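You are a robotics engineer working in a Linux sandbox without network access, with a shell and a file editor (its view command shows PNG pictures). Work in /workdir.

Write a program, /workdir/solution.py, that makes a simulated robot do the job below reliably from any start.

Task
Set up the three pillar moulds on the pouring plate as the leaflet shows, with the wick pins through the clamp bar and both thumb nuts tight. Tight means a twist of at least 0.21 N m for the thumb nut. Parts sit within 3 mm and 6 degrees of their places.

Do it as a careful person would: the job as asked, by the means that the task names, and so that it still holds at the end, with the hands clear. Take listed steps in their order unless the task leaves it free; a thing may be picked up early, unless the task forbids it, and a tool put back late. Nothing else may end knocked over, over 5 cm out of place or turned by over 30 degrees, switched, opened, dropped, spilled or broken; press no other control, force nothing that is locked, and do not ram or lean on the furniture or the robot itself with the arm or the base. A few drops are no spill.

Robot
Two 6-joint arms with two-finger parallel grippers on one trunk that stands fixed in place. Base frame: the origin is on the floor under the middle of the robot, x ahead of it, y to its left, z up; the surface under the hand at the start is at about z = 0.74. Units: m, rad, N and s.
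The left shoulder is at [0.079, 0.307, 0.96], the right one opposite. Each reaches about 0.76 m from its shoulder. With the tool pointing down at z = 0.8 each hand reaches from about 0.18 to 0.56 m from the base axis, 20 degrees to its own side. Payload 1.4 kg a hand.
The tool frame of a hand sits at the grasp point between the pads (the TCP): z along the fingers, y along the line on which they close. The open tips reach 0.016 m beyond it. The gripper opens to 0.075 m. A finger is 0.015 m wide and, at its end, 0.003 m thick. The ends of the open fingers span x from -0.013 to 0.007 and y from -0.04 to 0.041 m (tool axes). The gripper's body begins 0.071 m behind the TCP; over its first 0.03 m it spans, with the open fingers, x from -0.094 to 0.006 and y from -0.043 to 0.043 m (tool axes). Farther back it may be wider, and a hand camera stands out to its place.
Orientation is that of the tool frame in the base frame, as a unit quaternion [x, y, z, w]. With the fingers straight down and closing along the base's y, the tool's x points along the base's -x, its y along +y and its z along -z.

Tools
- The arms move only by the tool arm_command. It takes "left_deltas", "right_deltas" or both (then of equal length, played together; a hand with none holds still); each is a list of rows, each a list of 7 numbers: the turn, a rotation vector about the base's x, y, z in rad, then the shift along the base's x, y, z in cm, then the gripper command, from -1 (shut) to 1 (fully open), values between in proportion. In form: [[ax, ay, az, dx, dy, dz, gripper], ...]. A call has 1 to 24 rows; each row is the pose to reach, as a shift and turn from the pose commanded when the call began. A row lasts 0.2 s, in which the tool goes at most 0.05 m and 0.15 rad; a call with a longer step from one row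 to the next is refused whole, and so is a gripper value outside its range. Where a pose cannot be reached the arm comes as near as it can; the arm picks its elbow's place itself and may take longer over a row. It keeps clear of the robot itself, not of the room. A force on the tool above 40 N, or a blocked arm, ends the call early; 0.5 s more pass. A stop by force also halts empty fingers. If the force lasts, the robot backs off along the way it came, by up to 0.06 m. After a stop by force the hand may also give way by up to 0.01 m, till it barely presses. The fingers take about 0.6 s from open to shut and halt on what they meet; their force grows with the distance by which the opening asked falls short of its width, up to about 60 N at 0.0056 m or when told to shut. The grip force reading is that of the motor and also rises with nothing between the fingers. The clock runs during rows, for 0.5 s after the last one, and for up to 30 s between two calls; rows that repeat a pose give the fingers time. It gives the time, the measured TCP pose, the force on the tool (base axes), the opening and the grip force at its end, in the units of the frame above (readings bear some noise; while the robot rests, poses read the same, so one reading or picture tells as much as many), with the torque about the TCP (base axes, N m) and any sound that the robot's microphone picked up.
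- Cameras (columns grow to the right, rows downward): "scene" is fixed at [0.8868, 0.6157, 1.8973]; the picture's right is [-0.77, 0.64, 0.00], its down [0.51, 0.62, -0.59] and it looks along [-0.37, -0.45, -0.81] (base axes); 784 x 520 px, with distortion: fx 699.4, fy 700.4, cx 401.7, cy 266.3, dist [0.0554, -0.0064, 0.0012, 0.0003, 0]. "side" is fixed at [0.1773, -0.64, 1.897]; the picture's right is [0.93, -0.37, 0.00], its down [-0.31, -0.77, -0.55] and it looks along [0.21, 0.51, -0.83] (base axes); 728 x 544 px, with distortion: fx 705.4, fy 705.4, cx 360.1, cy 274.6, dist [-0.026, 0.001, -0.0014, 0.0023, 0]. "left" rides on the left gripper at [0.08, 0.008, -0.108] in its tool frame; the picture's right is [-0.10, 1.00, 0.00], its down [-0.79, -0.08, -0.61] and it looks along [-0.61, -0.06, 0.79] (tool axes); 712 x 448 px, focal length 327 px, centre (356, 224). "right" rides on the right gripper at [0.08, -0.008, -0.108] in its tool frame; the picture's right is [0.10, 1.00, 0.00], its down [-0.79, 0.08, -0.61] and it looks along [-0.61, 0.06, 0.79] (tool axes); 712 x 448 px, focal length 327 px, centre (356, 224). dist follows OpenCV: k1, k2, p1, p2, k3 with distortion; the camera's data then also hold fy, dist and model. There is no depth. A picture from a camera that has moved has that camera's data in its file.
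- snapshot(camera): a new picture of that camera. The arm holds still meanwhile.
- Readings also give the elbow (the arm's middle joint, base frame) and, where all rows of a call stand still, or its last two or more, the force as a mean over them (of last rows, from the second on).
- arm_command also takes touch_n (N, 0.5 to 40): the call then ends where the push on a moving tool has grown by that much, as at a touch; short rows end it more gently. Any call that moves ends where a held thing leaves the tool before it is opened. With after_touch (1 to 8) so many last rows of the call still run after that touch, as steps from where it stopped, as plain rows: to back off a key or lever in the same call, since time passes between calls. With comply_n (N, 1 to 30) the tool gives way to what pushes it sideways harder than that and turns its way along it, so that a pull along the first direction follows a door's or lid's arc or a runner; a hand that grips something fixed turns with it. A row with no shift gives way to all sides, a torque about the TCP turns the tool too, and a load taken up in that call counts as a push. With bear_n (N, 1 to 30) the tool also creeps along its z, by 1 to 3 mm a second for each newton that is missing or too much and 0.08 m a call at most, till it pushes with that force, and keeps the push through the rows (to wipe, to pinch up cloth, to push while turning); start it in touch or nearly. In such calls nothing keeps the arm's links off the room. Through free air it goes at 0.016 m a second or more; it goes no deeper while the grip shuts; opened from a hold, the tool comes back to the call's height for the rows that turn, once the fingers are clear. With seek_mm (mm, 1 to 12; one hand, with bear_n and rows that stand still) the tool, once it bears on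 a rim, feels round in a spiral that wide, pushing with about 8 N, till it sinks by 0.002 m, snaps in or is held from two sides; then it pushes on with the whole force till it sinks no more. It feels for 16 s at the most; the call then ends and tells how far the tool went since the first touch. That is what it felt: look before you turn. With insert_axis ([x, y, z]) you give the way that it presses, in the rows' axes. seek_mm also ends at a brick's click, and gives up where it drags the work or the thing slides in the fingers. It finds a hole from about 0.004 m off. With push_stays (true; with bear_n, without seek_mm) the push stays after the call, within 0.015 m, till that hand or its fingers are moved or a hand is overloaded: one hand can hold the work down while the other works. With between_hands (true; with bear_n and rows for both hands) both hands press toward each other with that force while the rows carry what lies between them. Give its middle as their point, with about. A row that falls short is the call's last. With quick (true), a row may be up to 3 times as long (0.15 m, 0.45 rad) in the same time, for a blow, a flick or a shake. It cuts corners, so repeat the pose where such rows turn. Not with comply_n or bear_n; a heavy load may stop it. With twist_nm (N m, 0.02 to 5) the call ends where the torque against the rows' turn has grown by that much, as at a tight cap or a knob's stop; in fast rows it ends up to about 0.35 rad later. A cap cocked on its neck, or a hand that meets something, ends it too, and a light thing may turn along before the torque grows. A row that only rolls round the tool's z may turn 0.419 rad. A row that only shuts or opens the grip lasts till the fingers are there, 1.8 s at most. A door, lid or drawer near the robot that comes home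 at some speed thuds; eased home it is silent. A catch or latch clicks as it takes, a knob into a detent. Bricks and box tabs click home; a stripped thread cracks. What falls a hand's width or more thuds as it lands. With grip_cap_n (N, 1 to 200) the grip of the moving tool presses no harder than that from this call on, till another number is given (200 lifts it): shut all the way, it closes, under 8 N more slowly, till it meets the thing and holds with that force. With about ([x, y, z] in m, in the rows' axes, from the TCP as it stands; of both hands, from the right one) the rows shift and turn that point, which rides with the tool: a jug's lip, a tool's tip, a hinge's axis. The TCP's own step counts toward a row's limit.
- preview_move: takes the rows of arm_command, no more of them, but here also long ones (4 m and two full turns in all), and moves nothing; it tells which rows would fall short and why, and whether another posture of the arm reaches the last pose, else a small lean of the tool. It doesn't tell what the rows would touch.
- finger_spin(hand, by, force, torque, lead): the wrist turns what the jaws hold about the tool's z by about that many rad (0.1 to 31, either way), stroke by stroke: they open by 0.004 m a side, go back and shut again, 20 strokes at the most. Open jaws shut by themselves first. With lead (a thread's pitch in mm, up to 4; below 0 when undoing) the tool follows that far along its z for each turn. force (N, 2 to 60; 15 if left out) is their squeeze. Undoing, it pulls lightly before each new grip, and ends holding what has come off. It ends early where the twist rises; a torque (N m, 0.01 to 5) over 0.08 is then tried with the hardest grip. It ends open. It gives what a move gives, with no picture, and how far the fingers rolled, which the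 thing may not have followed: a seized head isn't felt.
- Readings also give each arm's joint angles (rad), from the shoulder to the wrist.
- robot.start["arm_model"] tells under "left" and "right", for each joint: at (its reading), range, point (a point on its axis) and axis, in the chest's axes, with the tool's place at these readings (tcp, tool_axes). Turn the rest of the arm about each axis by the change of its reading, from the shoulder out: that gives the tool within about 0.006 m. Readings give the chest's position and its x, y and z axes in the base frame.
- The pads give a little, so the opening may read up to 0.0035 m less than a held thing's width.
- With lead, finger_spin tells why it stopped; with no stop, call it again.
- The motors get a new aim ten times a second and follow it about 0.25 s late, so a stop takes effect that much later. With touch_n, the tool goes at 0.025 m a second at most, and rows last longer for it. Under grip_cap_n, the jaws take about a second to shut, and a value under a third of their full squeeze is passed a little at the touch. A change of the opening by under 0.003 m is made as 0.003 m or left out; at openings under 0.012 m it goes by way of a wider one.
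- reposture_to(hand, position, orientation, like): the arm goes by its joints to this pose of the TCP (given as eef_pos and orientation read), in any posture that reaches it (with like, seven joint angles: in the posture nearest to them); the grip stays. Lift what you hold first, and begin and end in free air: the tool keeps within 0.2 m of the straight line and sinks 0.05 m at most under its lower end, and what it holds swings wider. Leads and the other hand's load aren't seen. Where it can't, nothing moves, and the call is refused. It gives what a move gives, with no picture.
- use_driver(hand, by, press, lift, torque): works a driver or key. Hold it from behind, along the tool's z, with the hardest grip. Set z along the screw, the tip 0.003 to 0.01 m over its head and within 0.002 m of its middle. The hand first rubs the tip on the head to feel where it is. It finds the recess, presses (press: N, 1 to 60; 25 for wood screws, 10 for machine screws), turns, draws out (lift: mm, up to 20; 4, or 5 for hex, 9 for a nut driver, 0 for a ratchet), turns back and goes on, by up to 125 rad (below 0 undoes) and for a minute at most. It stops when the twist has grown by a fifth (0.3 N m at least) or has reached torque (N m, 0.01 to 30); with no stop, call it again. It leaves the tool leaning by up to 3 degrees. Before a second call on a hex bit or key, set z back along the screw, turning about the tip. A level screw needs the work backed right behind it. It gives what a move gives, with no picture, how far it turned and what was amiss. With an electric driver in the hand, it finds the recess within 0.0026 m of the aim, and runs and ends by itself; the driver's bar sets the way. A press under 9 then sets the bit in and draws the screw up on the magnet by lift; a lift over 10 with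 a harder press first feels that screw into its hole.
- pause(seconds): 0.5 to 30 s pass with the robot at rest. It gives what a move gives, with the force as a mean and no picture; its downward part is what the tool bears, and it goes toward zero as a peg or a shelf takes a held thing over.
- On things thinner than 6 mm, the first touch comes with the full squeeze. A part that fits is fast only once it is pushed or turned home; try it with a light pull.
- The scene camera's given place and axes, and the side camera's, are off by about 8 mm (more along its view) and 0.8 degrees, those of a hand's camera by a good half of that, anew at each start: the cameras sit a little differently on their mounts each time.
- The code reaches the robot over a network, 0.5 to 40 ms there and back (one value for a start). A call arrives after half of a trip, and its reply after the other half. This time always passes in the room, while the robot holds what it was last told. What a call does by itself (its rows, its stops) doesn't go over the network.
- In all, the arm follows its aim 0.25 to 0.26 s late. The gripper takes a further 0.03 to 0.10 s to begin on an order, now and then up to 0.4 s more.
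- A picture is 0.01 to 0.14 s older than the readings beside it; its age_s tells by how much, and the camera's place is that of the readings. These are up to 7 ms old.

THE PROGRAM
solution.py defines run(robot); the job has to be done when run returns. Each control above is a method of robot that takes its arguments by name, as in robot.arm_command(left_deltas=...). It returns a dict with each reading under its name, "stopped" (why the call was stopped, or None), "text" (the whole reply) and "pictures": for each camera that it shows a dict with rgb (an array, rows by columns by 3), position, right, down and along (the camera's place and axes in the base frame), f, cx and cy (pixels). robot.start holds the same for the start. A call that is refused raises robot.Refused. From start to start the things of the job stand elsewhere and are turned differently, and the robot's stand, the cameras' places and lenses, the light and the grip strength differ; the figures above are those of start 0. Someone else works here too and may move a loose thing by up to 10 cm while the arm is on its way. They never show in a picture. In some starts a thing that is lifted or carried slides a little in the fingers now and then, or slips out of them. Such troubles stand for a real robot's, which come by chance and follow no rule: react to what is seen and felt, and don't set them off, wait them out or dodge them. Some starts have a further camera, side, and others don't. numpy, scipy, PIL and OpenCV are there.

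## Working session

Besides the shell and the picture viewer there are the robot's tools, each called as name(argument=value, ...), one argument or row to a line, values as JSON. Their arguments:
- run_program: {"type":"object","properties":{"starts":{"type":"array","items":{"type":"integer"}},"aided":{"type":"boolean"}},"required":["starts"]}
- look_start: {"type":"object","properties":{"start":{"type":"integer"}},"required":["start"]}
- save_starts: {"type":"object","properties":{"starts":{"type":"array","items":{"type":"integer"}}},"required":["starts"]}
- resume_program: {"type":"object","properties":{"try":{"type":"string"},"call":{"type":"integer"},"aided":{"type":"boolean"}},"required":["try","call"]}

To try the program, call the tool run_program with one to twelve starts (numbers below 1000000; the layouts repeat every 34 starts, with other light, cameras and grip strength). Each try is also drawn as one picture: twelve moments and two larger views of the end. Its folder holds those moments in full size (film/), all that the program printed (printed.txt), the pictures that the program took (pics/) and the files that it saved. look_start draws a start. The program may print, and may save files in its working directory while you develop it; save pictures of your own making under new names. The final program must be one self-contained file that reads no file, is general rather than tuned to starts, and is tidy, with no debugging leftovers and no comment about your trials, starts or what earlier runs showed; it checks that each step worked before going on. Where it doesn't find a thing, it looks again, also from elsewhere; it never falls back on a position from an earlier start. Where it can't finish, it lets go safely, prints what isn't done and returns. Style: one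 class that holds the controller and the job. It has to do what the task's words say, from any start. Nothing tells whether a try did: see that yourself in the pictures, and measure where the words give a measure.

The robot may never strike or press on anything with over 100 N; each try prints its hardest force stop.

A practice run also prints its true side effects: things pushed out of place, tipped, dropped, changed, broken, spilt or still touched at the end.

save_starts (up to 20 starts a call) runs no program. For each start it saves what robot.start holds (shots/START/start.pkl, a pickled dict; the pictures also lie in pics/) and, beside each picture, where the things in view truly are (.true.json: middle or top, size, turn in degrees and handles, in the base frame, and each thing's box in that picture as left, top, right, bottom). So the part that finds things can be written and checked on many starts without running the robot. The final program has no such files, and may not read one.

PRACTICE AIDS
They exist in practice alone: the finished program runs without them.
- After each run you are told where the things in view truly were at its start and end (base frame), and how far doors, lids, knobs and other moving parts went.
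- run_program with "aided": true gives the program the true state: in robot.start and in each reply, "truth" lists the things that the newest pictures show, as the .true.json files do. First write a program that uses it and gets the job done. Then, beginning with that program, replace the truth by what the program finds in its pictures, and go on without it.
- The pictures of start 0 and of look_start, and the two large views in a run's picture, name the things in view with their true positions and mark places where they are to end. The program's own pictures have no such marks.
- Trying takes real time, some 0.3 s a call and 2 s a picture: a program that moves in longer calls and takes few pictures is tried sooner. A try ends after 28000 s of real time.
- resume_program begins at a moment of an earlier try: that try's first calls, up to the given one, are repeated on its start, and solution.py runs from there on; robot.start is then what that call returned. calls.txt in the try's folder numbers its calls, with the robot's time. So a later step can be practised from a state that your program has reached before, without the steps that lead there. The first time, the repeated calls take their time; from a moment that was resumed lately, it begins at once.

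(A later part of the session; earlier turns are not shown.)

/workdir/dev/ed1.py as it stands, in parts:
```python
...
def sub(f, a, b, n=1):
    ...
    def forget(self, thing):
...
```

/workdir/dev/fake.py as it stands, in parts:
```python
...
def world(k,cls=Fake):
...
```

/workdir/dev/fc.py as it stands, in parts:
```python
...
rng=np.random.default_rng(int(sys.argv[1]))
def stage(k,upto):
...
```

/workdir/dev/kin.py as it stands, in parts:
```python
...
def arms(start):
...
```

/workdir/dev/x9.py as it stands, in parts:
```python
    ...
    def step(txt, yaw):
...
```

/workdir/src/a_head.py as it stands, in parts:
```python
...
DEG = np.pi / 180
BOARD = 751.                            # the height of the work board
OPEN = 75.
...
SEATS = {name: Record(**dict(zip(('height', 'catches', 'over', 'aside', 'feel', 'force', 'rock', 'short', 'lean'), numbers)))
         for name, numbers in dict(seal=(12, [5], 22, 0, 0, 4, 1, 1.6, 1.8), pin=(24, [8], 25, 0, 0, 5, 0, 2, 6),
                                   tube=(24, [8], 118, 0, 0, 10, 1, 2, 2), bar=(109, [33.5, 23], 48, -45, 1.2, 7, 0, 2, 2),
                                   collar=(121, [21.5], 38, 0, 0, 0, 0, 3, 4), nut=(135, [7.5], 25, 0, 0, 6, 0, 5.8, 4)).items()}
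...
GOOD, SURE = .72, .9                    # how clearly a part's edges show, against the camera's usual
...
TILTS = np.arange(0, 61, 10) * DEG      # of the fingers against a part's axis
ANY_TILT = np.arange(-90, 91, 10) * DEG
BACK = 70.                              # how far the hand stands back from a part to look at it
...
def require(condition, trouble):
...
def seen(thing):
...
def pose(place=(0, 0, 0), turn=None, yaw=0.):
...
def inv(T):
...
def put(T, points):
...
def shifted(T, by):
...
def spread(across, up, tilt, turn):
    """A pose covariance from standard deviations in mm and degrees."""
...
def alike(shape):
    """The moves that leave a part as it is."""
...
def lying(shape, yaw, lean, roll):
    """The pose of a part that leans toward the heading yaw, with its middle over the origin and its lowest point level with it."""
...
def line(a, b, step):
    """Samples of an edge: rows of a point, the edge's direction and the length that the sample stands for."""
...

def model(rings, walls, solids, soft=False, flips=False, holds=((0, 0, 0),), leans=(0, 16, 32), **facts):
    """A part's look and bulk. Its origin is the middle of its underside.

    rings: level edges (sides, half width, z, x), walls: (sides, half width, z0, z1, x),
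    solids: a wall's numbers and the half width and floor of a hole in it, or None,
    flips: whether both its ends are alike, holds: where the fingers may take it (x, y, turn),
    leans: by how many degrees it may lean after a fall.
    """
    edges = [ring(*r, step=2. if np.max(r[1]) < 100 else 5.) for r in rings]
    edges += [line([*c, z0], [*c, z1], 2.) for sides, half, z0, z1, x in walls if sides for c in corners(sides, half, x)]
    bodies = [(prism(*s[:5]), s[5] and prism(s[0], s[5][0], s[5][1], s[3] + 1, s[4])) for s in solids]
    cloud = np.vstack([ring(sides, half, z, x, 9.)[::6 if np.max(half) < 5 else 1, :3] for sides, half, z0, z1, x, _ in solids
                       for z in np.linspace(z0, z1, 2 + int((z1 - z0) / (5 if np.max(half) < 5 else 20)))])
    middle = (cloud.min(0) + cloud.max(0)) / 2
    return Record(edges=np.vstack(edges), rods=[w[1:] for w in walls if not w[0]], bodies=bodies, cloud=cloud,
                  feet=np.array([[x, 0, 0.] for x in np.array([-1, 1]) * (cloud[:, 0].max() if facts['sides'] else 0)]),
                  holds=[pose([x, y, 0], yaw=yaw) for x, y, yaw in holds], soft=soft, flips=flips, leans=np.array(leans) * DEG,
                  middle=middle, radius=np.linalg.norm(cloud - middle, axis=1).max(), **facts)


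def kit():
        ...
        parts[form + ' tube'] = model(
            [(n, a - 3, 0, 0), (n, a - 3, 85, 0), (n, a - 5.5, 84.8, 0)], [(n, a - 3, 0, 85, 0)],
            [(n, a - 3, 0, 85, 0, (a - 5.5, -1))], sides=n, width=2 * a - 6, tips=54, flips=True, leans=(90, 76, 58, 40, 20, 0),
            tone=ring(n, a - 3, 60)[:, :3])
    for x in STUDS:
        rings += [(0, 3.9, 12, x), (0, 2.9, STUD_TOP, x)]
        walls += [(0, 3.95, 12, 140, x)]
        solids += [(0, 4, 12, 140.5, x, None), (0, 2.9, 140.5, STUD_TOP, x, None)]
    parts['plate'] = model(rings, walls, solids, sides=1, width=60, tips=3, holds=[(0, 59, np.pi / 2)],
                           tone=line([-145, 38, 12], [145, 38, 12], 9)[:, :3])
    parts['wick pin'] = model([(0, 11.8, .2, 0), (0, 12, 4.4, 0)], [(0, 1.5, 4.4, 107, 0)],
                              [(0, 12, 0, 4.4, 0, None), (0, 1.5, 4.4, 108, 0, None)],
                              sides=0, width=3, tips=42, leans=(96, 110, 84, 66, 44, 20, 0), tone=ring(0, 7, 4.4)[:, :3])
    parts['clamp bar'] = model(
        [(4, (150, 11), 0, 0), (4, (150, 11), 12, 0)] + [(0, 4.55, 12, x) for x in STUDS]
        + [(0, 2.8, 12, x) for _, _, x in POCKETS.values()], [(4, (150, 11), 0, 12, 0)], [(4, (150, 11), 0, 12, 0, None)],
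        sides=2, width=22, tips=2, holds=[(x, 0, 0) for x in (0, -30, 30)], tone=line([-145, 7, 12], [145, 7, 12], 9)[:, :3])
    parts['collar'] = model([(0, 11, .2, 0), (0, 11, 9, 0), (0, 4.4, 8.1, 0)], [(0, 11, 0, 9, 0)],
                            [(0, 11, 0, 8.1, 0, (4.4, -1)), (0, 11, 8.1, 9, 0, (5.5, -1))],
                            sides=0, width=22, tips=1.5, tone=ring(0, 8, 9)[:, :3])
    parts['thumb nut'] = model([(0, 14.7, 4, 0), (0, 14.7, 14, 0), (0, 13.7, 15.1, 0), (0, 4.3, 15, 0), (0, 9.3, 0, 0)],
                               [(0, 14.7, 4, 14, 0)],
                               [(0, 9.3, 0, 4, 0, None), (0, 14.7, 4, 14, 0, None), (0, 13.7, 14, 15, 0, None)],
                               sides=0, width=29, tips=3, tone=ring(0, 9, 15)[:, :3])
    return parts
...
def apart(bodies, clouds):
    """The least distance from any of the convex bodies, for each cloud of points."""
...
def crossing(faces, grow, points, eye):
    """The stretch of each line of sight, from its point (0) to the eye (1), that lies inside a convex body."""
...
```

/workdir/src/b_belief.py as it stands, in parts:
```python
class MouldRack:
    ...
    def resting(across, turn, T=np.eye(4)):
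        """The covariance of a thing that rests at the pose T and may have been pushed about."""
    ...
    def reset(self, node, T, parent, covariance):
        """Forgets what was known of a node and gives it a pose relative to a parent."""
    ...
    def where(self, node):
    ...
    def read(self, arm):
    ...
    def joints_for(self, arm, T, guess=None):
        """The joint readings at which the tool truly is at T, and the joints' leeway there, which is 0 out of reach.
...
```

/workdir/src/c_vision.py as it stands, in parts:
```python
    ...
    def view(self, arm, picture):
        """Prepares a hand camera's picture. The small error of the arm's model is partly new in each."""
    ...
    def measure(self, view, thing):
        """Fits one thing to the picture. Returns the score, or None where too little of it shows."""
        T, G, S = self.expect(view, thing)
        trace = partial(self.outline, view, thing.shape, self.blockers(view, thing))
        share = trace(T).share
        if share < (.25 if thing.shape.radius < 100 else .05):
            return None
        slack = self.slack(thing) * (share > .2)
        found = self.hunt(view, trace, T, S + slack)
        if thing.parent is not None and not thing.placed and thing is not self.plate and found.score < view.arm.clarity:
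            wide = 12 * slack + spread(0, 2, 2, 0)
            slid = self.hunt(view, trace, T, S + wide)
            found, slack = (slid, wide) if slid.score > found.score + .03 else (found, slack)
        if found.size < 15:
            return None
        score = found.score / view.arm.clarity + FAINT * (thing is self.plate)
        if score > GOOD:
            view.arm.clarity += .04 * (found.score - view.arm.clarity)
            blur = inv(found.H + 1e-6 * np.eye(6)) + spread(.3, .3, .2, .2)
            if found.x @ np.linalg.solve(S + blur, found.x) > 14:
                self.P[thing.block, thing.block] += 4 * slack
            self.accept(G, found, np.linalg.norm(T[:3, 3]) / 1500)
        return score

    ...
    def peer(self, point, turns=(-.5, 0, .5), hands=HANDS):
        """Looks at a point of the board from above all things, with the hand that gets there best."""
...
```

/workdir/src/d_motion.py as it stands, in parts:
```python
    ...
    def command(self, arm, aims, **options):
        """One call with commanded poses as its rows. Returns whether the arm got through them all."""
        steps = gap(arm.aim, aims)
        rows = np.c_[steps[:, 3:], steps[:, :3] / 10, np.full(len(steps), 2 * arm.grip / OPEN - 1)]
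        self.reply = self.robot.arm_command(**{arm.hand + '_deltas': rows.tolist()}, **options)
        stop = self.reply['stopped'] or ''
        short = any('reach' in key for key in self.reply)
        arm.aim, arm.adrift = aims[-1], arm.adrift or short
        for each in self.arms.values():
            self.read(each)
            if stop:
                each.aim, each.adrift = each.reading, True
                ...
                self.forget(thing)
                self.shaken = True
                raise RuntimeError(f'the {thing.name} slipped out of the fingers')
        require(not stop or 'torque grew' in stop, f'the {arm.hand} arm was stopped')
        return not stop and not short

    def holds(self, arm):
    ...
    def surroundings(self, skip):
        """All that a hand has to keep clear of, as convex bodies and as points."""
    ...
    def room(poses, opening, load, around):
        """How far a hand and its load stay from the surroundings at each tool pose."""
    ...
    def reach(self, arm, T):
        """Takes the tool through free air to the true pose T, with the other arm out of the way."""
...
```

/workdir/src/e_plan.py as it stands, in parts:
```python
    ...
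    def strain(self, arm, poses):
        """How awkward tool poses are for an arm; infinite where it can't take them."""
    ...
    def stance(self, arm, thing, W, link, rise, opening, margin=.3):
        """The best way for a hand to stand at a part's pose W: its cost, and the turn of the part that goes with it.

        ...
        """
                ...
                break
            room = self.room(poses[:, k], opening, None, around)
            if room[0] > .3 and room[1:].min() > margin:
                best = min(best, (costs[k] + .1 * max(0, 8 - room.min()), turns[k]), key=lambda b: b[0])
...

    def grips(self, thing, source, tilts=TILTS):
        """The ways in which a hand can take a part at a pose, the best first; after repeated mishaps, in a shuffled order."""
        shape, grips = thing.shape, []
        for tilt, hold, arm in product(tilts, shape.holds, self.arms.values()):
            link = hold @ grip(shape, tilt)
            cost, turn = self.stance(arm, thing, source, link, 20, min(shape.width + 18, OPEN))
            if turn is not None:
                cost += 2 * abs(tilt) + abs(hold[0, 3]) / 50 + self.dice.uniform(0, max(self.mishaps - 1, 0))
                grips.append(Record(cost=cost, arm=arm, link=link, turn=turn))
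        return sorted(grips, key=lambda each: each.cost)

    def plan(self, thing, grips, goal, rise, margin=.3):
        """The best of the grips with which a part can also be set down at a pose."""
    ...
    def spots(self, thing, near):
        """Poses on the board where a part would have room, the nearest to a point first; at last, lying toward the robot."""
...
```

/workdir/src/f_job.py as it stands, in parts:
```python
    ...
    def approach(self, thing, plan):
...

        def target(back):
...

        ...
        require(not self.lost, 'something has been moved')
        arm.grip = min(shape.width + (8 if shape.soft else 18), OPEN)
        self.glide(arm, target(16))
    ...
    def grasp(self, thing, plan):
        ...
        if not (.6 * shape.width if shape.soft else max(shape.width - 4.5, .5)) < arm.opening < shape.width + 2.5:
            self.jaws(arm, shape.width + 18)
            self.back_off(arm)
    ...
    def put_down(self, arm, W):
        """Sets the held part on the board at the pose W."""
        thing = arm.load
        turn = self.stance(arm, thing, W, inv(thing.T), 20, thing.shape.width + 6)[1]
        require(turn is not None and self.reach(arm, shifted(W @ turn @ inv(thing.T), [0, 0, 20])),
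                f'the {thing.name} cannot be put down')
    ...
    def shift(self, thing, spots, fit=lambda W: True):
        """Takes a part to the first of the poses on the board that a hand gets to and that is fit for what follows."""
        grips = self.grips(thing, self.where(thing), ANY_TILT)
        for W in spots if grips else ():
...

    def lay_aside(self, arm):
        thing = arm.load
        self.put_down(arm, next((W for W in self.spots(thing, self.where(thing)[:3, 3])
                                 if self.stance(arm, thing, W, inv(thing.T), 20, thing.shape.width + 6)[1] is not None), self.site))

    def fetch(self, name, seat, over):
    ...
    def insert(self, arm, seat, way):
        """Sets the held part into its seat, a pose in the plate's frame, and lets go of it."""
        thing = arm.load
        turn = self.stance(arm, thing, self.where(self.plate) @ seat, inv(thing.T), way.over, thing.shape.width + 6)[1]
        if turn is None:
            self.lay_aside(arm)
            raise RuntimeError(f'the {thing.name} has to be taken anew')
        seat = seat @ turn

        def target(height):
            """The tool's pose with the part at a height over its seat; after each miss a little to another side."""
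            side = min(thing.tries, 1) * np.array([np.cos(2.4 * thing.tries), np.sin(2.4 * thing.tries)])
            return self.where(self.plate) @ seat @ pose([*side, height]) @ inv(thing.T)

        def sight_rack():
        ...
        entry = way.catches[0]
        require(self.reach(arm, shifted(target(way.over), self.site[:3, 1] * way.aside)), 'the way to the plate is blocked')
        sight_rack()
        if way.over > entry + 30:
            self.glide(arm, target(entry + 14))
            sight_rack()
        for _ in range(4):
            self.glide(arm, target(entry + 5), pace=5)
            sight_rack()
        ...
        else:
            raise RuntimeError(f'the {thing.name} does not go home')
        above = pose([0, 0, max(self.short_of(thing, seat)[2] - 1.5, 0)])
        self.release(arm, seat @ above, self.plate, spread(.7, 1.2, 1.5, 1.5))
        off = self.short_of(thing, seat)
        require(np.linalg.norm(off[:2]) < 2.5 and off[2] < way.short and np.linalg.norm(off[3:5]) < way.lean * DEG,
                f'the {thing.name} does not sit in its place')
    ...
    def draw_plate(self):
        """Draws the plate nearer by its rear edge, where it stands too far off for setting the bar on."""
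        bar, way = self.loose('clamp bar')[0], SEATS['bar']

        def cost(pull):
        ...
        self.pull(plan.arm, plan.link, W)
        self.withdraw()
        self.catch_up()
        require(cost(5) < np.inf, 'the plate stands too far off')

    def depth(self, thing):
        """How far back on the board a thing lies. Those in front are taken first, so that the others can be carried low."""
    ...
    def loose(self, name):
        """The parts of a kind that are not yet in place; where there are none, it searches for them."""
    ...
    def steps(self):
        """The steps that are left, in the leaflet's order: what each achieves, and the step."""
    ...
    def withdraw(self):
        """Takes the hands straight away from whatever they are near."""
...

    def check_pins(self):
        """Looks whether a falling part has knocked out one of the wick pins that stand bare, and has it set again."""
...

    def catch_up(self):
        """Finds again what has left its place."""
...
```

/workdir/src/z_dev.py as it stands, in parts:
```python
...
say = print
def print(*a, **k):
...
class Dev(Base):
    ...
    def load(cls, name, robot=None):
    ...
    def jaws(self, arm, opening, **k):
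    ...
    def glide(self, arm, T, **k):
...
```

```bash
cd /workdir; cat > dev/g3.py <<'E'
import sys; sys.path.insert(0,'/workdir/dev')
from lk import *
m=Dev.load('/workdir/runs/049_start50/tr_33.pkl'); arm=m.arms['left']; bar=arm.load
W=m.where(m.plate)@pose([0,-48-115,0])
at=W@alike(bar.shape)@inv(bar.T)
poses=np.array([at, shifted(at, [0, 0, 20]), at @ pose([0, 0, -BACK / 2]), at @ pose([0, 0, -BACK])])
say(m.strain(arm,poses.reshape(-1,4,4)).reshape(4,-1)); say(m.joints_for(arm,poses.reshape(-1,4,4)))
for k in (0,1): say(m.room(poses[:,k],28,None,m.surroundings(bar)))
say(bar.T.round(2), at[0].round(2))
E
python3 dev/g3.py; grep -h "force stops" runs/049_start48/printed.txt | head -3; sed -n 28,36p runs/049_start48/calls.txt
```

```text
[[0.15 0.24]
 [0.15 0.24]
 [0.15 0.24]
 [0.16 0.24]]
(array([[ 0.21,  0.58,  2.  ,  0.6 ,  1.57, -1.31],
       [-0.06,  0.55,  2.05,  0.58,  1.58,  1.56],
       [ 0.21,  0.53,  1.98,  0.67,  1.57, -1.31],
       [-0.06,  0.5 ,  2.03,  0.65,  1.58,  1.56],
       [ 0.21,  0.49,  1.96,  0.72,  1.57, -1.31],
       [-0.06,  0.46,  2.01,  0.7 ,  1.58,  1.56],
       [ 0.2 ,  0.42,  1.91,  0.85,  1.57, -1.31],
       [-0.06,  0.39,  1.96,  0.83,  1.58,  1.56]]), array([[2.78, 1.47, 1.06, 0.94, 1.53, 0.72],
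       [2.51, 1.5 , 1.01, 0.96, 1.53, 0.5 ],
       [2.78, 1.53, 1.07, 0.87, 1.53, 0.72],
       [2.51, 1.55, 1.03, 0.89, 1.53, 0.5 ],
       [2.78, 1.56, 1.09, 0.82, 1.53, 0.72],
       [2.51, 1.59, 1.04, 0.83, 1.53, 0.49],
       [2.78, 1.63, 1.14, 0.69, 1.53, 0.72],
       [2.51, 1.66, 1.1 , 0.7 , 1.53, 0.49]]))
[-0.02 19.98 34.98 69.98]
[-0.02 19.98 34.98 69.98]
[[-1.    0.   -0.    1.99]
 [ 0.    1.    0.    0.  ]
 [ 0.    0.   -1.   14.18]
 [ 0.    0.    0.    1.  ]] [[ -0.04   1.    -0.   399.42]
 [  1.     0.04  -0.   277.32]
 [ -0.    -0.    -1.   765.62]
 [  0.     0.     0.     1.  ]]
28 96.8 s arm_command
29 96.8 s snapshot
30 98.1 s arm_command
31 98.9 s arm_command
32 102.7 s arm_command
33 104.2 s arm_command
34 106.1 s arm_command
35 107.0 s reposture_to
36 109.9 s arm_command
```

```bash
cd /workdir; cat dev/fake_out.txt | cut -c1-150 | head -40; cat dev/ed1.py; cp -r src dev/src_v6
```

```text
0 [514.  45.] pull 0 calls 330 t 668.4 cpu 30 rsL20 hsL50 ssL30 wpL10 wpL20 wpL30 htL40 stR30 rtR40 cbL30 ccL40 ccR20 tnR50 tnR20 ~L10/150 ~R30/120 ~L
1 [558. 180.] pull 60 calls 334 t 663.6 cpu 34 ppL0 rsL0 hsL0 ssL20 wpL0 wpL10 wpL30 htL10 stL30 rtL40 cbL0 ccL20 ccL30 tnL40 tnR30 ~L10/150 ~L30/120 
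import re
def sub(f, a, b, n=1):
    s=open(f).read(); assert s.count(a)>=1, (f,a); open(f,'w').write(s.replace(a,b) if n==0 else s.replace(a,b,n))
if __name__=='__main__':
    H='src/a_head.py'
    sub(H,"NEEDED = {","""CLAMPED = 130.                          # the height of a tight nut over the board
# height: of the seat, entry: above it, where the part meets its guide, over: from where it comes down,
# force: that pushes it home, short: how far it may stay above the seat, aside: from where the seat is first seen
SEATS = {name: Record(**dict(zip(('height', 'entry', 'over', 'force', 'short', 'aside'), numbers))) for name, numbers in dict(
    seal=(12, 5, 22, 7, 2, 0), pin=(24, 8, 25, 7, 2, 0), tube=(24, 8, 118, 10, 2, 0), bar=(109, 33.5, 48, 7, 2, -45),
    collar=(121, 21.5, 38, 0, 3, 0), nut=(135, 7.5, 25, 6, 5.8, 0)).items()}
NEEDED = {""")
    sub(H,"STEP = 7.5 * DEG                        # by how much a nut is turned in a row\n",
        "STEP, FINE = 7.5 * DEG, 4 * DEG         # by how much a loose and a snug nut are turned in a row\nSNUG, TIGHT = .15, .33                  # torques in N m, the second with a margin for the joints' friction\n")
    sub(H,"def pose(place","""def require(condition, trouble):
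    if not condition:
        raise RuntimeError(trouble)


def seen(thing):
    return thing.score is not None and thing.score > GOOD


def pose(place""")
    sub(H,"def flats(sides)","""def upright(T):
    \"\"\"The pose of a part that stands on the board under T.\"\"\"
    return pose([*T[:2, 3], BOARD], yaw=heading(T))


def flats(sides)""")
    B='src/b_belief.py'
    sub(B,"        self.plate = self.site = None\n","        self.plate = self.site = None\n        self.lost, self.strayed = [], set()\n")
    sub(B,"""        self.things.append(self.add_node(T, None, self.resting(30, 20), name=name, shape=self.kit[name], placed=False))
        return self.things[-1]
""","""        self.things.append(self.add_node(T, None, self.resting(30, 20), name=name, shape=self.kit[name], score=None,
                                         placed=False, astray=False, snug=False))
        return self.things[-1]

    def forget(self, thing):
        \"\"\"Marks a thing that has left its place to be searched for.\"\"\"
        W = self.where(thing)
        if thing is self.plate:
            self.reset(thing, upright(W), None, self.resting(3, 3))
            thing.astray = True
        else:
            self.things = [t for t in self.things if t is not thing]
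            self.lost.append(W[:3, 3])
        self.strayed.add(thing.name)
""")
    sub(B,"grip=OPEN, load=None,","grip=OPEN, load=None, held=0.,")
    V='src/c_vision.py'
    sub(V,"""                thing.score = self.measure(view, thing, self.slack(thing))
""","""                thing.score = self.measure(view, thing, self.slack(thing))
                if thing.score is None or thing.score > GOOD or thing.placed or thing is self.plate:
                    continue
                if thing.parent is not None:
                    thing.score = self.measure(view, thing, 12 * self.slack(thing) + spread(0, 2, 2, 0))
                elif thing.score < GOOD / 2 and thing.name not in self.strayed:
                    self.forget(thing)
""")
    sub(V,"""    def vacant(self, points, margin=8):""","""    def vacant(self, points, margin=8, skip=None):""")
    sub(V,"""            if thing.parent is None:
                faces""","""            if thing.parent is None and thing is not skip:
                faces""")
    sub(V,"self.add_thing(find.name, pose([*W[:2, 3], BOARD], yaw=heading(W))))","self.add_thing(find.name, upright(W)))")
    sub(V,"            arm.grip = OPEN\n","            arm.grip = OPEN if arm.load is None else arm.grip\n")
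    sub(V,"""        raise RuntimeError('the pouring plate is not to be seen')
""","""        raise RuntimeError('the pouring plate is not to be seen')

    def find_plate_again(self):
        if self.peer(self.where(self.plate)[:3, 3]) and not seen(self.plate):
            rack = [t for t in self.things if t is self.plate or t.parent is self.plate]
            self.things = [t for t in self.things if not any(t is part for part in rack)]
            try:
                self.plate = self.find_plate(30)
            finally:
                self.things += [t for t in rack if t.parent is not None or t is self.plate]
            for thing in rack:
                thing.parent = thing.parent and self.plate
        self.plate.astray = False
""")
    sub(V,"""    def find_plate(self):
        yaws = np.r_[-102:-77:3, 78:103:3] * DEG
""","""    def find_plate(self, askew=12):
        \"\"\"Searches for the plate, which lies across the robot's way give or take so many degrees.\"\"\"
        yaws = np.add.outer([-90, 90], np.arange(-askew, askew + 1, 3)).ravel() * DEG
""")
    M='src/d_motion.py'
    sub(M,"""    def call(self, tool, **arguments):
        self.reply = getattr(self.robot, tool)(**arguments)
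        for arm in self.arms.values():
            self.read(arm)
""","""    def command(self, arm, aims, **options):
        \"\"\"One call with commanded poses as its rows. Returns whether the arm got through them all.\"\"\"
        steps = gap(arm.aim, aims)
        rows = np.c_[steps[:, 3:], steps[:, :3] / 10, np.full(len(steps), 2 * arm.grip / OPEN - 1)]
        self.reply = self.robot.arm_command(**{arm.hand + '_deltas': rows.tolist()}, **options)
        for each in self.arms.values():
            self.read(each)
        stop = self.reply['stopped'] or ''
        through = not stop and not any('reach' in key for key in self.reply)
        arm.aim = aims[-1] if through else arm.reading
        for each in self.arms.values():
            if each.load is not None and (each.opening < .6 * each.held or each is arm and 'left the tool' in stop):
                thing, each.load = each.load, None
                self.forget(thing)
                raise RuntimeError(f'the {thing.name} slipped out of the fingers')
        require(not stop or 'torque grew' in stop, f'the {arm.hand} arm was stopped')
        return through
""")
    s=open(M).read(); i=s.index("    def play(self"); j=s.index("    def drive(self")
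    s=s[:i]+'''    def play(self, arm, aims, **options):
        """Plays commanded poses, in as many rows and calls as they take."""
        rows, last = [], arm.aim
        for aim in aims:
            step = gap(last, aim)
            count = 1 + int(max(np.linalg.norm(step[:3]) / 48, np.linalg.norm(step[3:]) / .145) / (3 if 'quick' in options else 1))
            rows += [moved(last, step * (i + 1) / count) for i in range(count)]
            last = aim
        return all(self.command(arm, chunk, **options) for chunk in np.array_split(np.array(rows), (len(rows) + 23) // 24))

'''+s[j:]
    open(M,'w').write(s)
    P='src/e_plan.py'
    sub(P,"link, price = grip(shape, tilt, along), 2 * tilt + abs(along) / 50","link = pose(yaw=np.pi / 2 * (thing is self.plate)) @ grip(shape, tilt, along)\n                price = 2 * tilt + abs(along) / 50")
    J='src/f_job.py'
    sub(J,"        arm.load = thing\n\n    def lift","        arm.load, arm.held = thing, arm.opening\n\n    def lift")
    sub(J,"""        if not seen(thing) and thing is not arm.load and not thing.placed:
""","""        if not seen(thing) and not thing.placed:
""")
    sub(J,"""        self.sight(arm, thing)
        arm.grip = min(shape.width + 18, OPEN)
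        self.glide(arm, target(16))
        self.sight(arm, thing)
""","""        self.sight(arm, thing)
        require(not self.lost, 'something has been moved')
        arm.grip = min(shape.width + 18, OPEN)
        self.glide(arm, target(16))
        self.sight(arm, thing)
""")
    sub(J,"""            rise = np.clip(BOARD + SEATS[arm.load.name.split()[-1]].height + SEATS[arm.load.name.split()[-1]].over - W[2, 3], 5, 120)
""","""            way = SEATS[arm.load.name.split()[-1]]
            rise = np.clip(BOARD + way.height + way.over - W[2, 3], 5, 120)
""")
    sub(J,"""        def sight_both():
            self.sight(arm, thing)
""","""        def sight_both():
            self.look(arm)
""")
    sub(J,"""        self.release(arm, seat, self.plate, spread(.5, way.short / 3, .5, 1))
""","""        above = pose([0, 0, max(self.short_of(thing, seat)[2] - 1.5, 0)])
        self.release(arm, seat @ above, self.plate, spread(.5, way.short / 3, .5, 1))
""")
    sub(J,"""        self.reset(thing, pose(seat[:3, 3], yaw=heading(thing.T)), self.plate, spread(.2, .05, .05, .5))
        thing.placed, thing.snug = True, False
""","""        height = thing.T[2, 3] if name == 'thumb nut' else seat[2, 3]
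        self.reset(thing, pose([*seat[:2, 3], height], yaw=heading(thing.T)), self.plate, spread(.2, .05, .05, .5))
        thing.placed = True
""")
```

```bash
cd /workdir; pkill -f dev/fake.py; ls runs/049_start50/film; python3 -c "
from PIL import Image; print(Image.open('runs/049_start50/film.png').size)"
```

```text
00_0s.png
01_44s.png
02_81s.png
03_153s.png
04_200s.png
05_306s.png
06_384s.png
07_533s.png
08_663s.png
09_826s.png
10_1140s.png
11_1209s.png
(1280, 1000)
```

View /workdir/runs/049_start50/film.png

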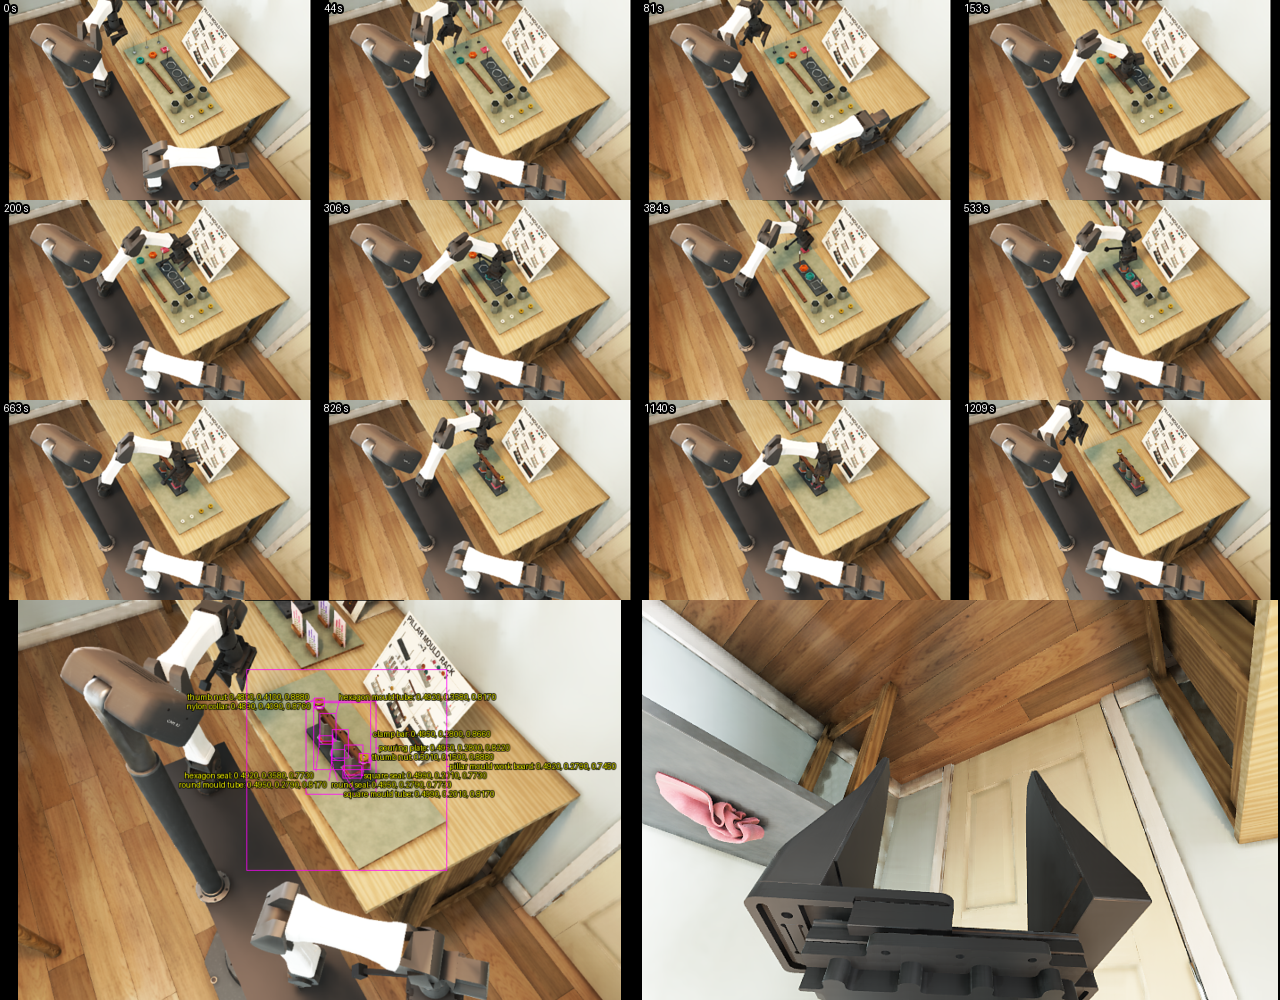

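```bash
cd /workdir; cat > dev/ed30.py <<'E'
import sys; sys.path.insert(0,'/workdir/dev')
from ed1 import sub
H,V,P,J='src/a_head.py','src/c_vision.py','src/e_plan.py','src/f_job.py'
sub(H,"""seal=(12, [5], 22, 0, 0, 4, 1, 1.6, 1.8), pin=(24, [8], 25, 0, 0, 5, 0, 2, 6),
                                   tube=(24, [8], 118, 0, 0, 10, 1, 2, 2), bar""","""seal=(12, [5], 22, 0, 0, 4, 1, 1.6, 2.5), pin=(24, [8], 35, 0, 0, 5, 0, 2, 6),
                                   tube=(24, [8], 118, -45, 0, 10, 1, 2, 3), bar""")
sub(H,"holds=((0, 0, 0),)","holds=((0, 0, 0, 0),)")
sub(H,"(x, y, turn),","(x, y, z, turn),")
sub(H,"holds=[pose([x, y, 0], yaw=yaw) for x, y, yaw in holds]","holds=[pose(hold[:3], yaw=hold[3]) for hold in holds]")
sub(H,"holds=[(0, 59, np.pi / 2)]","holds=[(0, 59, 0, np.pi / 2)]")
sub(H,"holds=[(x, 0, 0) for x in (0, -30, 30)]","holds=[(x, 0, 0, 0) for x in (0, -30, 30)]")
sub(H,"sides=0, width=3, tips=42, leans=(96, 110, 84, 66, 44, 20, 0), tone","sides=0, width=3, tips=42, holds=[(0, 0, z, 0) for z in (0, -14, 14, 30, 48)],\n                              leans=(96, 110, 84, 66, 44, 20, 0), tone")
sub(V,"wide = 12 * slack + spread(0, 2, 2, 0)","wide = 12 * slack + spread(0, 2 + thing.shape.middle[2] / 5 * (thing is view.arm.load), 2, 0)")
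sub(P,"if room[0] > .3 and","if room[0] > (.3 if arm.load is None else -2) and")
sub(P,'''    def grips(self, thing, source, tilts=TILTS):
        """The ways in which a hand can take a part at a pose, the best first; after repeated mishaps, in a shuffled order."""
        shape, grips = thing.shape, []
''','''    def grips(self, thing, source, tilts=TILTS, spare=18):
        """The ways in which a hand can take a part at a pose, the best first; after repeated mishaps, in a shuffled order."""
        shape, grips = thing.shape, []
        opening = min(shape.width + (8 if shape.soft else spare), OPEN)
''')
sub(P,"link, 20, min(shape.width + 18, OPEN))","link, 20, opening)")
sub(P,"abs(hold[0, 3]) / 50","np.hypot(hold[0, 3], hold[2, 3]) / 50")
sub(P,"link=link, turn=turn))","link=link, turn=turn, opening=opening))")
sub(J,"arm.grip = min(shape.width + (8 if shape.soft else 18), OPEN)","arm.grip = plan.opening")
sub(J,"self.jaws(arm, shape.width + 18)","self.jaws(arm, plan.opening)")
sub(J,"self.grips(thing, self.where(thing), ANY_TILT)","self.grips(thing, self.where(thing), ANY_TILT, 9)[:24]")
sub(J,'''    def lay_aside(self, arm):
        thing = arm.load
        self.put_down(arm, next((W for W in self.spots(thing, self.where(thing)[:3, 3])
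                                 if self.stance(arm, thing, W, inv(thing.T), 20, thing.shape.width + 6)[1] is not None), self.site))
''','''    def lay_aside(self, keep=None):
        """Puts down what the hands hold, unless it has the name keep."""
        for arm in self.arms.values():
            thing = arm.load
            if thing is not None and thing.name != keep:
                W = next((W for W in self.spots(thing, self.where(thing)[:3, 3]) if self.setting(arm, W, 20) is not None), None)
                require(W is not None, f'there is no room to put the {thing.name} down')
                self.put_down(arm, W)
''')
sub(J,"""        turn = self.stance(arm, thing, W, inv(thing.T), 20, thing.shape.width + 6)[1]
""","""        turn = self.setting(arm, W, 20)
""")
sub(J,"""        turn = self.stance(arm, thing, self.where(self.plate) @ seat, inv(thing.T), way.over, thing.shape.width + 6)[1]
        if turn is None:
            self.lay_aside(arm)
""","""        turn = self.setting(arm, self.where(self.plate) @ seat, way.over)
        if turn is None:
            self.lay_aside()
""")
sub(P,"    def grips(self",'''    def setting(self, arm, W, rise):
        """The turn with which the held part is best set down at the pose W, or None where it cannot be."""
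        return self.stance(arm, arm.load, W, inv(arm.load.T), rise, arm.load.shape.width + 6)[1]

    def grips(self''')
sub(J,"""        def target(height):
""","""        def target(height, aside=0):
""")
sub(J,"""            return self.where(self.plate) @ seat @ pose([*side, height]) @ inv(thing.T)
""","""            return self.where(self.plate) @ pose([0, aside, 0]) @ seat @ pose([*side, height]) @ inv(thing.T)
""")
sub(J,"""        require(self.reach(arm, shifted(target(way.over), self.site[:3, 1] * way.aside)), 'the way to the plate is blocked')
        sight_rack()
        if way.over > entry + 30:
            self.glide(arm, target(entry + 14))
            sight_rack()
        for _ in range(4):
""","""        require(self.reach(arm, target(way.over, way.aside)), 'the way to the plate is blocked')
        sight_rack()
        if thing.shape.flips:
            self.shaken = not self.mishaps and any(pin.score is not None and not seen(pin) for pin in self.bare_pins())
            require(not self.shaken, 'a wick pin does not show')
            for height, aside in ((way.over, way.aside), (way.over, 0), (entry + 14, 0)):
                require(self.glide(arm, target(height, aside)), f'the {thing.name} does not get over its wick pin')
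            sight_rack()
        for _ in range(3):
""")
sub(J,"""        else:
            raise RuntimeError(f'the {thing.name} does not go home')
""","""        else:
            self.shaken = True
            self.lay_aside()
            raise RuntimeError(f'the {thing.name} does not go home')
""")
sub(J,"np.linalg.norm(off[:2]) < 2.5 and off[2] < way.short and","np.linalg.norm(off[:2]) < 3.2 and off[2] < way.short + 1 and")
sub(J,"""        for arm in self.arms.values():
            if arm.load is not None and arm.load.name != name:
                self.lay_aside(arm)
""","""        self.lay_aside(keep=name)
""")
sub(J,"""        bar, way = self.loose('clamp bar')[0], SEATS['bar']
""","""        self.lay_aside()
        bar, way = self.loose('clamp bar')[0], SEATS['bar']
""")
sub(J,"""        self.withdraw()
        for arm in self.arms.values():
            if arm.load is not None:
                self.lay_aside(arm)
            require(self.park""","""        self.withdraw()
        self.lay_aside()
        for arm in self.arms.values():
            require(self.park""")
s=open(J).read(); i=s.index("    def check_pins"); j=s.index("    def catch_up")
s=s[:i]+'''    def bare_pins(self):
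        """The wick pins that are set and have no tube round them yet."""
        placed = [t for t in self.things if t.placed]
        return [pin for pin in placed if pin.name == 'wick pin'
                and not any(t.shape.flips and abs(t.T[0, 3] - pin.T[0, 3]) < 5 for t in placed)]

    def check_pins(self):
        """Looks whether a wick pin has been knocked out, and has it set again."""
        for pin in self.bare_pins():
            point = self.where(pin)[:3, 3]
            if not any(self.peer(point, turns) and (pin.score or 0) > SURE for turns in ((-.3, 0, .3), (-1, -.6), (.6, 1))):
                self.done.discard(pin.placed)
                self.forget(pin)

'''+s[j:]
open(J,'w').write(s)
E
python3 dev/ed30.py; cat > dev/g4.py <<'E'
import sys; sys.path.insert(0,'/workdir/dev')
from fake import *
for k in (1,5,6,10,14,15,16,17,18,23,32,0,28):
    m=world(k); bar,way=m.loose('clamp bar')[0],SEATS['bar']
    def cost(pull):
        W = m.where(m.plate) @ pose([0, 5 - pull, 0])
        return m.plan(bar, m.grips(bar, W @ pose([0, -115, 0])), W @ pose([0, 0, way.height]), way.over).cost
    say(k,m.site[:2,3].round(),[round(float(cost(p)),1) for p in range(0,73,6)],flush=True)
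E
python3 dev/g4.py
```

```text
1 [558. 180.] [inf, inf, inf, inf, inf, 3.5, 2.9, 2.8, 2.3, 2.2, 1.7, 1.6, 1.5]
5 [560. 183.] [inf, inf, inf, inf, inf, inf, 3.5, 2.9, 2.4, 2.3, 1.7, 1.6, 1.5]
6 [551. 145.] [inf, inf, inf, inf, 3.5, 2.8, 2.7, 2.4, 2.2, 2.1, 1.8, 1.7, 1.6]
10 [557. 148.] [inf, inf, inf, inf, inf, inf, 3.0, 2.8, 2.5, 2.3, 2.2, 1.7, 1.6]
14 [563.  41.] [inf, 4.7, 4.3, 4.2, 3.8, 3.6, 3.0, 2.8, 2.7, 2.5, 2.3, 2.3, 2.2]
15 [565. 198.] [inf, inf, inf, inf, inf, inf, inf, inf, 3.5, 3.1, 2.4, 1.6, 1.5]
16 [552. 281.] [inf, inf, inf, inf, inf, inf, inf, 3.1, 1.6, 1.5, 1.4, 1.4, 1.3]
17 [553. 275.] [inf, inf, inf, inf, inf, inf, inf, inf, 1.6, 1.5, 1.4, 1.4, 1.3]
18 [510. 275.] [inf, 1.6, 1.5, 1.4, 1.4, 1.3, 1.3, 1.2, 1.2, 1.2, 1.2, 1.1, 1.1]
23 [565. 294.] [inf, inf, inf, inf, inf, inf, inf, inf, inf, inf, 1.7, 1.6, 1.5]
32 [508. 280.] [inf, 1.6, 1.5, 1.4, 1.4, 1.3, 1.3, 1.2, 1.2, 1.2, 1.2, 1.1, 1.1]
0 [514.  45.] [2.5, 2.3, 2.2, 2.2, 2.1, 2.0, 1.9, 1.8, 1.8, 1.7, 1.7, 1.7, 1.6]
28 [508.  80.] [2.3, 2.3, 2.1, 2.0, 1.9, 1.8, 1.8, 1.8, 1.7, 1.6, 1.5, 1.4, 1.4]
```

```bash
cd /workdir; cat > dev/g5.py <<'E'
"""Feasibility of recovering parts that lie on or behind the plate, in the fake world."""
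import sys; sys.path.insert(0,'/workdir/dev')
from fc import *
def rest(m,t,p,yaw):
    around=m.surroundings(t); bodies=[b for b in around.bodies[:-2]]
    sh=t.shape; dense=sh.cloud if sh.flips else np.vstack([sh.cloud,line([0,0,4],[0,0,108],2)[:,:3]]); best=None
    com=sh.middle if sh.flips else np.array([0,0,20.])
    for lean in range(66,126,2):
        W=shifted(lying(sh,yaw,lean*DEG,0 if sh.sides==6 else np.pi/2),p)
        if sh.sides==6: W=min((shifted(lying(sh,yaw,lean*DEG,r),p) for r in (0,np.pi/2)),key=lambda W:put(W,sh.middle)[0,2])
        Ws=np.array([shifted(W,[0,0,z]) for z in np.arange(0,40,.5)])
        ok=np.nonzero(apart(bodies,put(Ws,dense))>-.01)[0]
        if len(ok):
            U=Ws[ok[0]]; h=put(U,com)[0,2]
            if best is None or h<best[0]: best=h,U
    return best and best[1]
if __name__=='__main__':
  for trial in range(int(sys.argv[2])):
    k=int(rng.integers(34)); kind=sys.argv[3]
    m=stage(k,kind); step=m.steps()[0][1]; name,x,_=step.args; t=m.loose(name)[0]; m.loose=lambda n:[t]
    while True:
        rel=np.array([x+rng.normal()*35,rng.uniform(-60,110),0]); p=put(m.where(m.plate),rel[None])[0]; yaw=rng.uniform(0,2*np.pi)
        W=rest(m,t,p,yaw)
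        if W is not None and put(W,t.shape.cloud)[:,2].min()<BOARD+13 and (kind=='pin' or abs(rel[1])>50): break
    m.reset(t,W,None,m.resting(1,1)); t0=time.time(); m.log=[]
    try: step(); tr=None
    except RuntimeError as e: tr=e
    say(k,name,rel[:2].round(),p[:2].round(),'yaw',round(yaw/DEG),'lean',round(np.arccos(W[2,2])/DEG),'cpu',round(time.time()-t0),'OK' if not tr else f'FAIL {tr}',' '.join(m.log[:3]),flush=True)
E
(timeout 560 python3 dev/g5.py 1 24 pin > dev/o1.txt 2>&1 &); timeout 560 python3 dev/g5.py 2 16 tube > dev/o2.txt 2>&1; sleep 5; cat dev/o1.txt dev/o2.txt
```

```text
16 wick pin [-49. -35.] [467. 328.] yaw 342 lean 90 cpu 17 OK wpL80 wpL-50 wpL20
17 wick pin [-58.  33.] [538. 332.] yaw 10 lean 106 cpu 4 FAIL the wick pin is out of reach 
29 wick pin [-88. -25.] [388. 281.] yaw 94 lean 90 cpu 4 OK wpL50
25 wick pin [-43. 103.] [518. 272.] yaw 261 lean 96 cpu 12 OK wpL-50 wpL0
9 wick pin [-93. -33.] [420. 189.] yaw 349 lean 90 cpu 19 OK wpL90 wpL-50 wpL0
18 wick pin [-82. -40.] [457. 357.] yaw 224 lean 100 cpu 9 OK wpL-50 wpL20
28 hexagon tube [-96.  78.] [586. 176.] yaw 33 lean 98 cpu 1 FAIL the hexagon tube is out of reach 
8 hexagon tube [-15.  64.] [571. 203.] yaw 68 lean 98 cpu 1 FAIL the hexagon tube is out of reach 
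29 hexagon tube [-68.  52.] [464. 259.] yaw 202 lean 66 cpu 5 OK htL-50 htL0
1 hexagon tube [-6. 58.] [556. 186.] yaw 39 lean 108 cpu 8 OK htL90 htL-40 htL10
16 hexagon tube [-49.  90.] [593. 330.] yaw 245 lean 90 cpu 1 FAIL the hexagon tube is out of reach 
3 hexagon tube [-93.  92.] [511. 343.] yaw 221 lean 90 cpu 1 FAIL the hexagon tube is out of reach 
2 hexagon tube [-116.   58.] [566. 296.] yaw 122 lean 80 cpu 4 OK htL-20 htL10
28 hexagon tube [-39.  59.] [567. 119.] yaw 164 lean 78 cpu 1 FAIL the hexagon tube is out of reach 
9 hexagon tube [ 5. 70.] [526.  94.] yaw 147 lean 78 cpu 1 FAIL the hexagon tube is out of reach 
30 hexagon tube [-84. -57.] [358. 340.] yaw 300 lean 82 cpu 3 OK htL-50 htL0
12 hexagon tube [-75.  99.] [511. 198.] yaw 270 lean 90 cpu 4 OK htL60
3 hexagon tube [-66. -53.] [366. 321.] yaw 107 lean 100 cpu 3 OK htL-60 htL0
16 hexagon tube [-47. -58.] [445. 325.] yaw 107 lean 100 cpu 4 OK htL70 htL40
31 hexagon tube [-83.  81.] [539. 263.] yaw 40 lean 98 cpu 1 FAIL the hexagon tube is out of reach 
28 hexagon tube [-86. -59.] [449. 166.] yaw 53 lean 80 cpu 4 OK htL-50 htL30
1 hexagon tube [-67.  71.] [569. 247.] yaw 23 lean 102 cpu 9 OK htL-80 htL-40 htL10
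```

```bash
cd /workdir; sleep 100; cat dev/o1.txt | tail -n +7; pgrep -fa g5.py
```

```text
15 wick pin [-7. 96.] [597. 203.] yaw 14 lean 74 cpu 21 OK wpL80 wpL-50 wpL20
26 wick pin [-74.  85.] [596. 256.] yaw 213 lean 90 cpu 10 OK wpL-50 wpL0
27 wick pin [-111.   27.] [495. 165.] yaw 184 lean 90 cpu 5 FAIL the wick pin is out of reach 
8 wick pin [-77. -35.] [473. 266.] yaw 295 lean 90 cpu 4 FAIL the wick pin is out of reach 
2 wick pin [-67. -27.] [481. 246.] yaw 289 lean 84 cpu 2 OK wpL60
23 wick pin [-96. -46.] [461. 393.] yaw 308 lean 90 cpu 21 OK wpL-90 wpL-50 wpL20
22 wick pin [-79.  20.] [479. 218.] yaw 99 lean 82 cpu 9 OK wpL50 wpL0
29 wick pin [-76.  50.] [462. 267.] yaw 259 lean 90 cpu 6 FAIL the wick pin is out of reach 
14231 timeout 560 python3 dev/g5.py 1 24 pin
```

```bash
cd /workdir; pkill -f g5.py; cat > dev/g5.py <<'E'
"""Feasibility of recovering parts that lie on or behind the plate, in the fake world."""
import sys; sys.path.insert(0,'/workdir/dev')
from fc import *
def rest(m,t,p,yaw):
    bodies=m.surroundings(t).bodies[:-3]
    sh=t.shape; dense=sh.cloud if sh.flips else np.vstack([sh.cloud,line([0,0,4],[0,0,108],2)[:,:3]]); best=None
    com=sh.middle if sh.flips else np.array([0,0,20.]); Ws=[]
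    for lean in range(66,126,2):
        Ws.append(min((shifted(lying(sh,yaw,lean*DEG,r),p) for r in (0,np.pi/2)),key=lambda W:put(W,sh.middle)[0,2]))
    Ws=np.array(Ws); pts=put(Ws,dense).reshape(-1,3); lift=np.zeros(len(pts))
    for b in bodies:
        a,c=crossing(b,0,pts,p+[0,0,1e5]); lift=np.maximum(lift,np.where(c>a,c*1e5,0))
    lift=lift.reshape(len(Ws),-1).max(1); i=(put(Ws,com[None])[:,0,2]+lift).argmin()
    return shifted(Ws[i],[0,0,lift[i]]) if lift[i]<30 and 0<i<len(Ws)-1 else None
def case(seed,kind):
    rng=np.random.default_rng(seed); k=int(rng.integers(34))
    m=stage(k,kind); step=m.steps()[0][1]; name,x,_=step.args; t=m.loose(name)[0]; m.loose=lambda n:[t]
    while True:
        rel=np.array([x+rng.normal()*35,rng.uniform(-60,110),0]); p=put(m.where(m.plate),rel[None])[0]; yaw=rng.uniform(0,2*np.pi)
        W=rest(m,t,p,yaw)
        if W is not None and put(W,t.shape.cloud)[:,2].min()<BOARD+13 and (kind=='pin' or abs(rel[1])>50): break
    m.reset(t,W,None,m.resting(1,1)); m.log=[]
    return m,t,step,f"{seed} L{k} {rel[:2].round()} {p[:2].round()} yaw {yaw/DEG:.0f} lean {np.arccos(W[2,2])/DEG:.0f}"
if __name__=='__main__':
  for seed in eval(sys.argv[1]):
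    m,t,step,tag=case(seed,sys.argv[2]); t0=time.time()
    try: step(); tr=None
    except RuntimeError as e: tr=e
    say(tag,'cpu',round(time.time()-t0),'OK' if not tr else f'FAIL {len(m.grips(t,m.where(t),ANY_TILT,9))} {tr}',' '.join(m.log[:3]),flush=True)
E
(timeout 560 python3 dev/g5.py "range(0,20)" pin > dev/o1.txt 2>&1 &); timeout 560 python3 dev/g5.py "range(20,40)" pin > dev/o2.txt 2>&1; sleep 20; cat dev/o1.txt dev/o2.txt
```

```text
Traceback (most recent call last):
  File "/workdir/dev/g5.py", line 3, in <module>
    from fc import *
  File "/workdir/dev/fc.py", line 4, in <module>
    rng=np.random.default_rng(int(sys.argv[1]))
                              ~~~^^^^^^^^^^^^^
ValueError: invalid literal for int() with base 10: 'range(0,20)'
Traceback (most recent call last):
  File "/workdir/dev/g5.py", line 3, in <module>
    from fc import *
  File "/workdir/dev/fc.py", line 4, in <module>
    rng=np.random.default_rng(int(sys.argv[1]))
                              ~~~^^^^^^^^^^^^^
ValueError: invalid literal for int() with base 10: 'range(20,40)'
```

```bash
cd /workdir; sed -i 's/^rng=np.random.default_rng(int(sys.argv\[1\]))/rng=np.random.default_rng(int(sys.argv[1]) if sys.argv[1].isdigit() else 0)/' dev/fc.py; export OMP_NUM_THREADS=1 OPENBLAS_NUM_THREADS=1; (timeout 560 python3 dev/g5.py "range(0,20)" pin > dev/o1.txt 2>&1 &); timeout 560 python3 dev/g5.py "range(20,40)" pin > dev/o2.txt 2>&1; sleep 15; cat dev/o1.txt dev/o2.txt
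```

```text
0 L28 [-83. -53.] [455. 163.] yaw 6 lean 76 cpu 32 OK wpL80 wpL-50 wpL10
1 L16 [-49. -35.] [467. 328.] yaw 342 lean 88 cpu 20 OK wpL80 wpL-50 wpL20
2 L28 [-96.  78.] [586. 176.] yaw 33 lean 104 cpu 4 FAIL 0 the wick pin is out of reach 
3 L27 [-167.   76.] [546. 221.] yaw 210 lean 88 cpu 11 OK wpL-50 wpL0
4 L24 [-84. 106.] [623. 232.] yaw 29 lean 96 cpu 3 FAIL 0 the wick pin is out of reach 
5 L22 [-124.   28.] [487. 264.] yaw 103 lean 98 cpu 9 OK wpL60 wpL0
6 L15 [-16.   3.] [504. 217.] yaw 135 lean 70 cpu 3 OK wpL20
7 L32 [-68.  72.] [568. 348.] yaw 81 lean 96 cpu 11 OK wpL-90 wpL60
8 L24 [-125.   -6.] [512. 276.] yaw 284 lean 74 cpu 3 OK wpL50
9 L14 [-70.  43.] [566. 111.] yaw 280 lean 100 cpu 4 FAIL 0 the wick pin is out of reach 
10 L26 [-103.   81.] [592. 285.] yaw 54 lean 102 cpu 4 FAIL 0 the wick pin is out of reach 
11 L4 [-30.  42.] [546. 233.] yaw 10 lean 112 cpu 3 FAIL 0 the wick pin is out of reach 
12 L20 [-41. -28.] [438. 181.] yaw 65 lean 82 cpu 19 OK wpL-70 wpL60
13 L30 [-186.   78.] [495. 438.] yaw 94 lean 96 cpu 13 OK wpL80 wpL60
14 L5 [-112.   59.] [561. 295.] yaw 310 lean 102 cpu 17 OK wpL90 wpL-50 wpL20
20 L30 [-36. -39.] [374. 291.] yaw 188 lean 106 cpu 17 OK wpL-70 wpL60
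21 L10 [-25.  61.] [555. 173.] yaw 32 lean 114 cpu 3 FAIL 0 the wick pin is out of reach 
22 L26 [-120.  -45.] [466. 302.] yaw 235 lean 90 cpu 3 OK wpL60
23 L1 [-70. -38.] [460. 250.] yaw 41 lean 72 cpu 32 OK wpL-80 wpL-50 wpL20
24 L13 [-66.  38.] [446. 296.] yaw 182 lean 74 cpu 2 OK wpR60
25 L17 [-78. -23.] [481. 352.] yaw 132 lean 74 cpu 2 OK wpL10
26 L29 [-184.  -49.] [367. 377.] yaw 257 lean 96 cpu 9 OK wpL-50 wpL0
27 L0 [-51. -39.] [474.  95.] yaw 116 lean 114 cpu 10 OK wpL-70 wpL10
28 L22 [-73.  70.] [529. 212.] yaw 12 lean 112 cpu 4 FAIL 0 the wick pin is out of reach 
29 L31 [-76.  28.] [486. 256.] yaw 95 lean 94 cpu 4 FAIL 0 the wick pin is out of reach 
30 L3 [-52. -44.] [374. 307.] yaw 213 lean 114 cpu 8 OK wpL-70 wpL0
31 L18 [-69.  54.] [552. 344.] yaw 170 lean 76 cpu 8 OK wpL-30 wpL20
32 L29 [-101.  105.] [518. 291.] yaw 348 lean 96 cpu 4 FAIL 0 the wick pin is out of reach 
33 L29 [-98.  94.] [507. 288.] yaw 92 lean 96 cpu 3 OK wpL60
34 L2 [-122.  -19.] [489. 302.] yaw 234 lean 88 cpu 4 OK wpL60
35 L3 [-51.  99.] [517. 301.] yaw 341 lean 86 cpu 4 FAIL 0 the wick pin is out of reach 
36 L13 [-88.  92.] [500. 318.] yaw 145 lean 96 cpu 11 OK wpL-70 wpL60
37 L5 [-94. -48.] [453. 278.] yaw 253 lean 102 cpu 9 OK wpL-60 wpL20
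38 L8 [-73.  99.] [606. 260.] yaw 14 lean 82 cpu 4 FAIL 0 the wick pin is out of reach 
39 L33 [-68. -37.] [429. 298.] yaw 110 lean 108 cpu 10 OK wpL-50 wpL0
```

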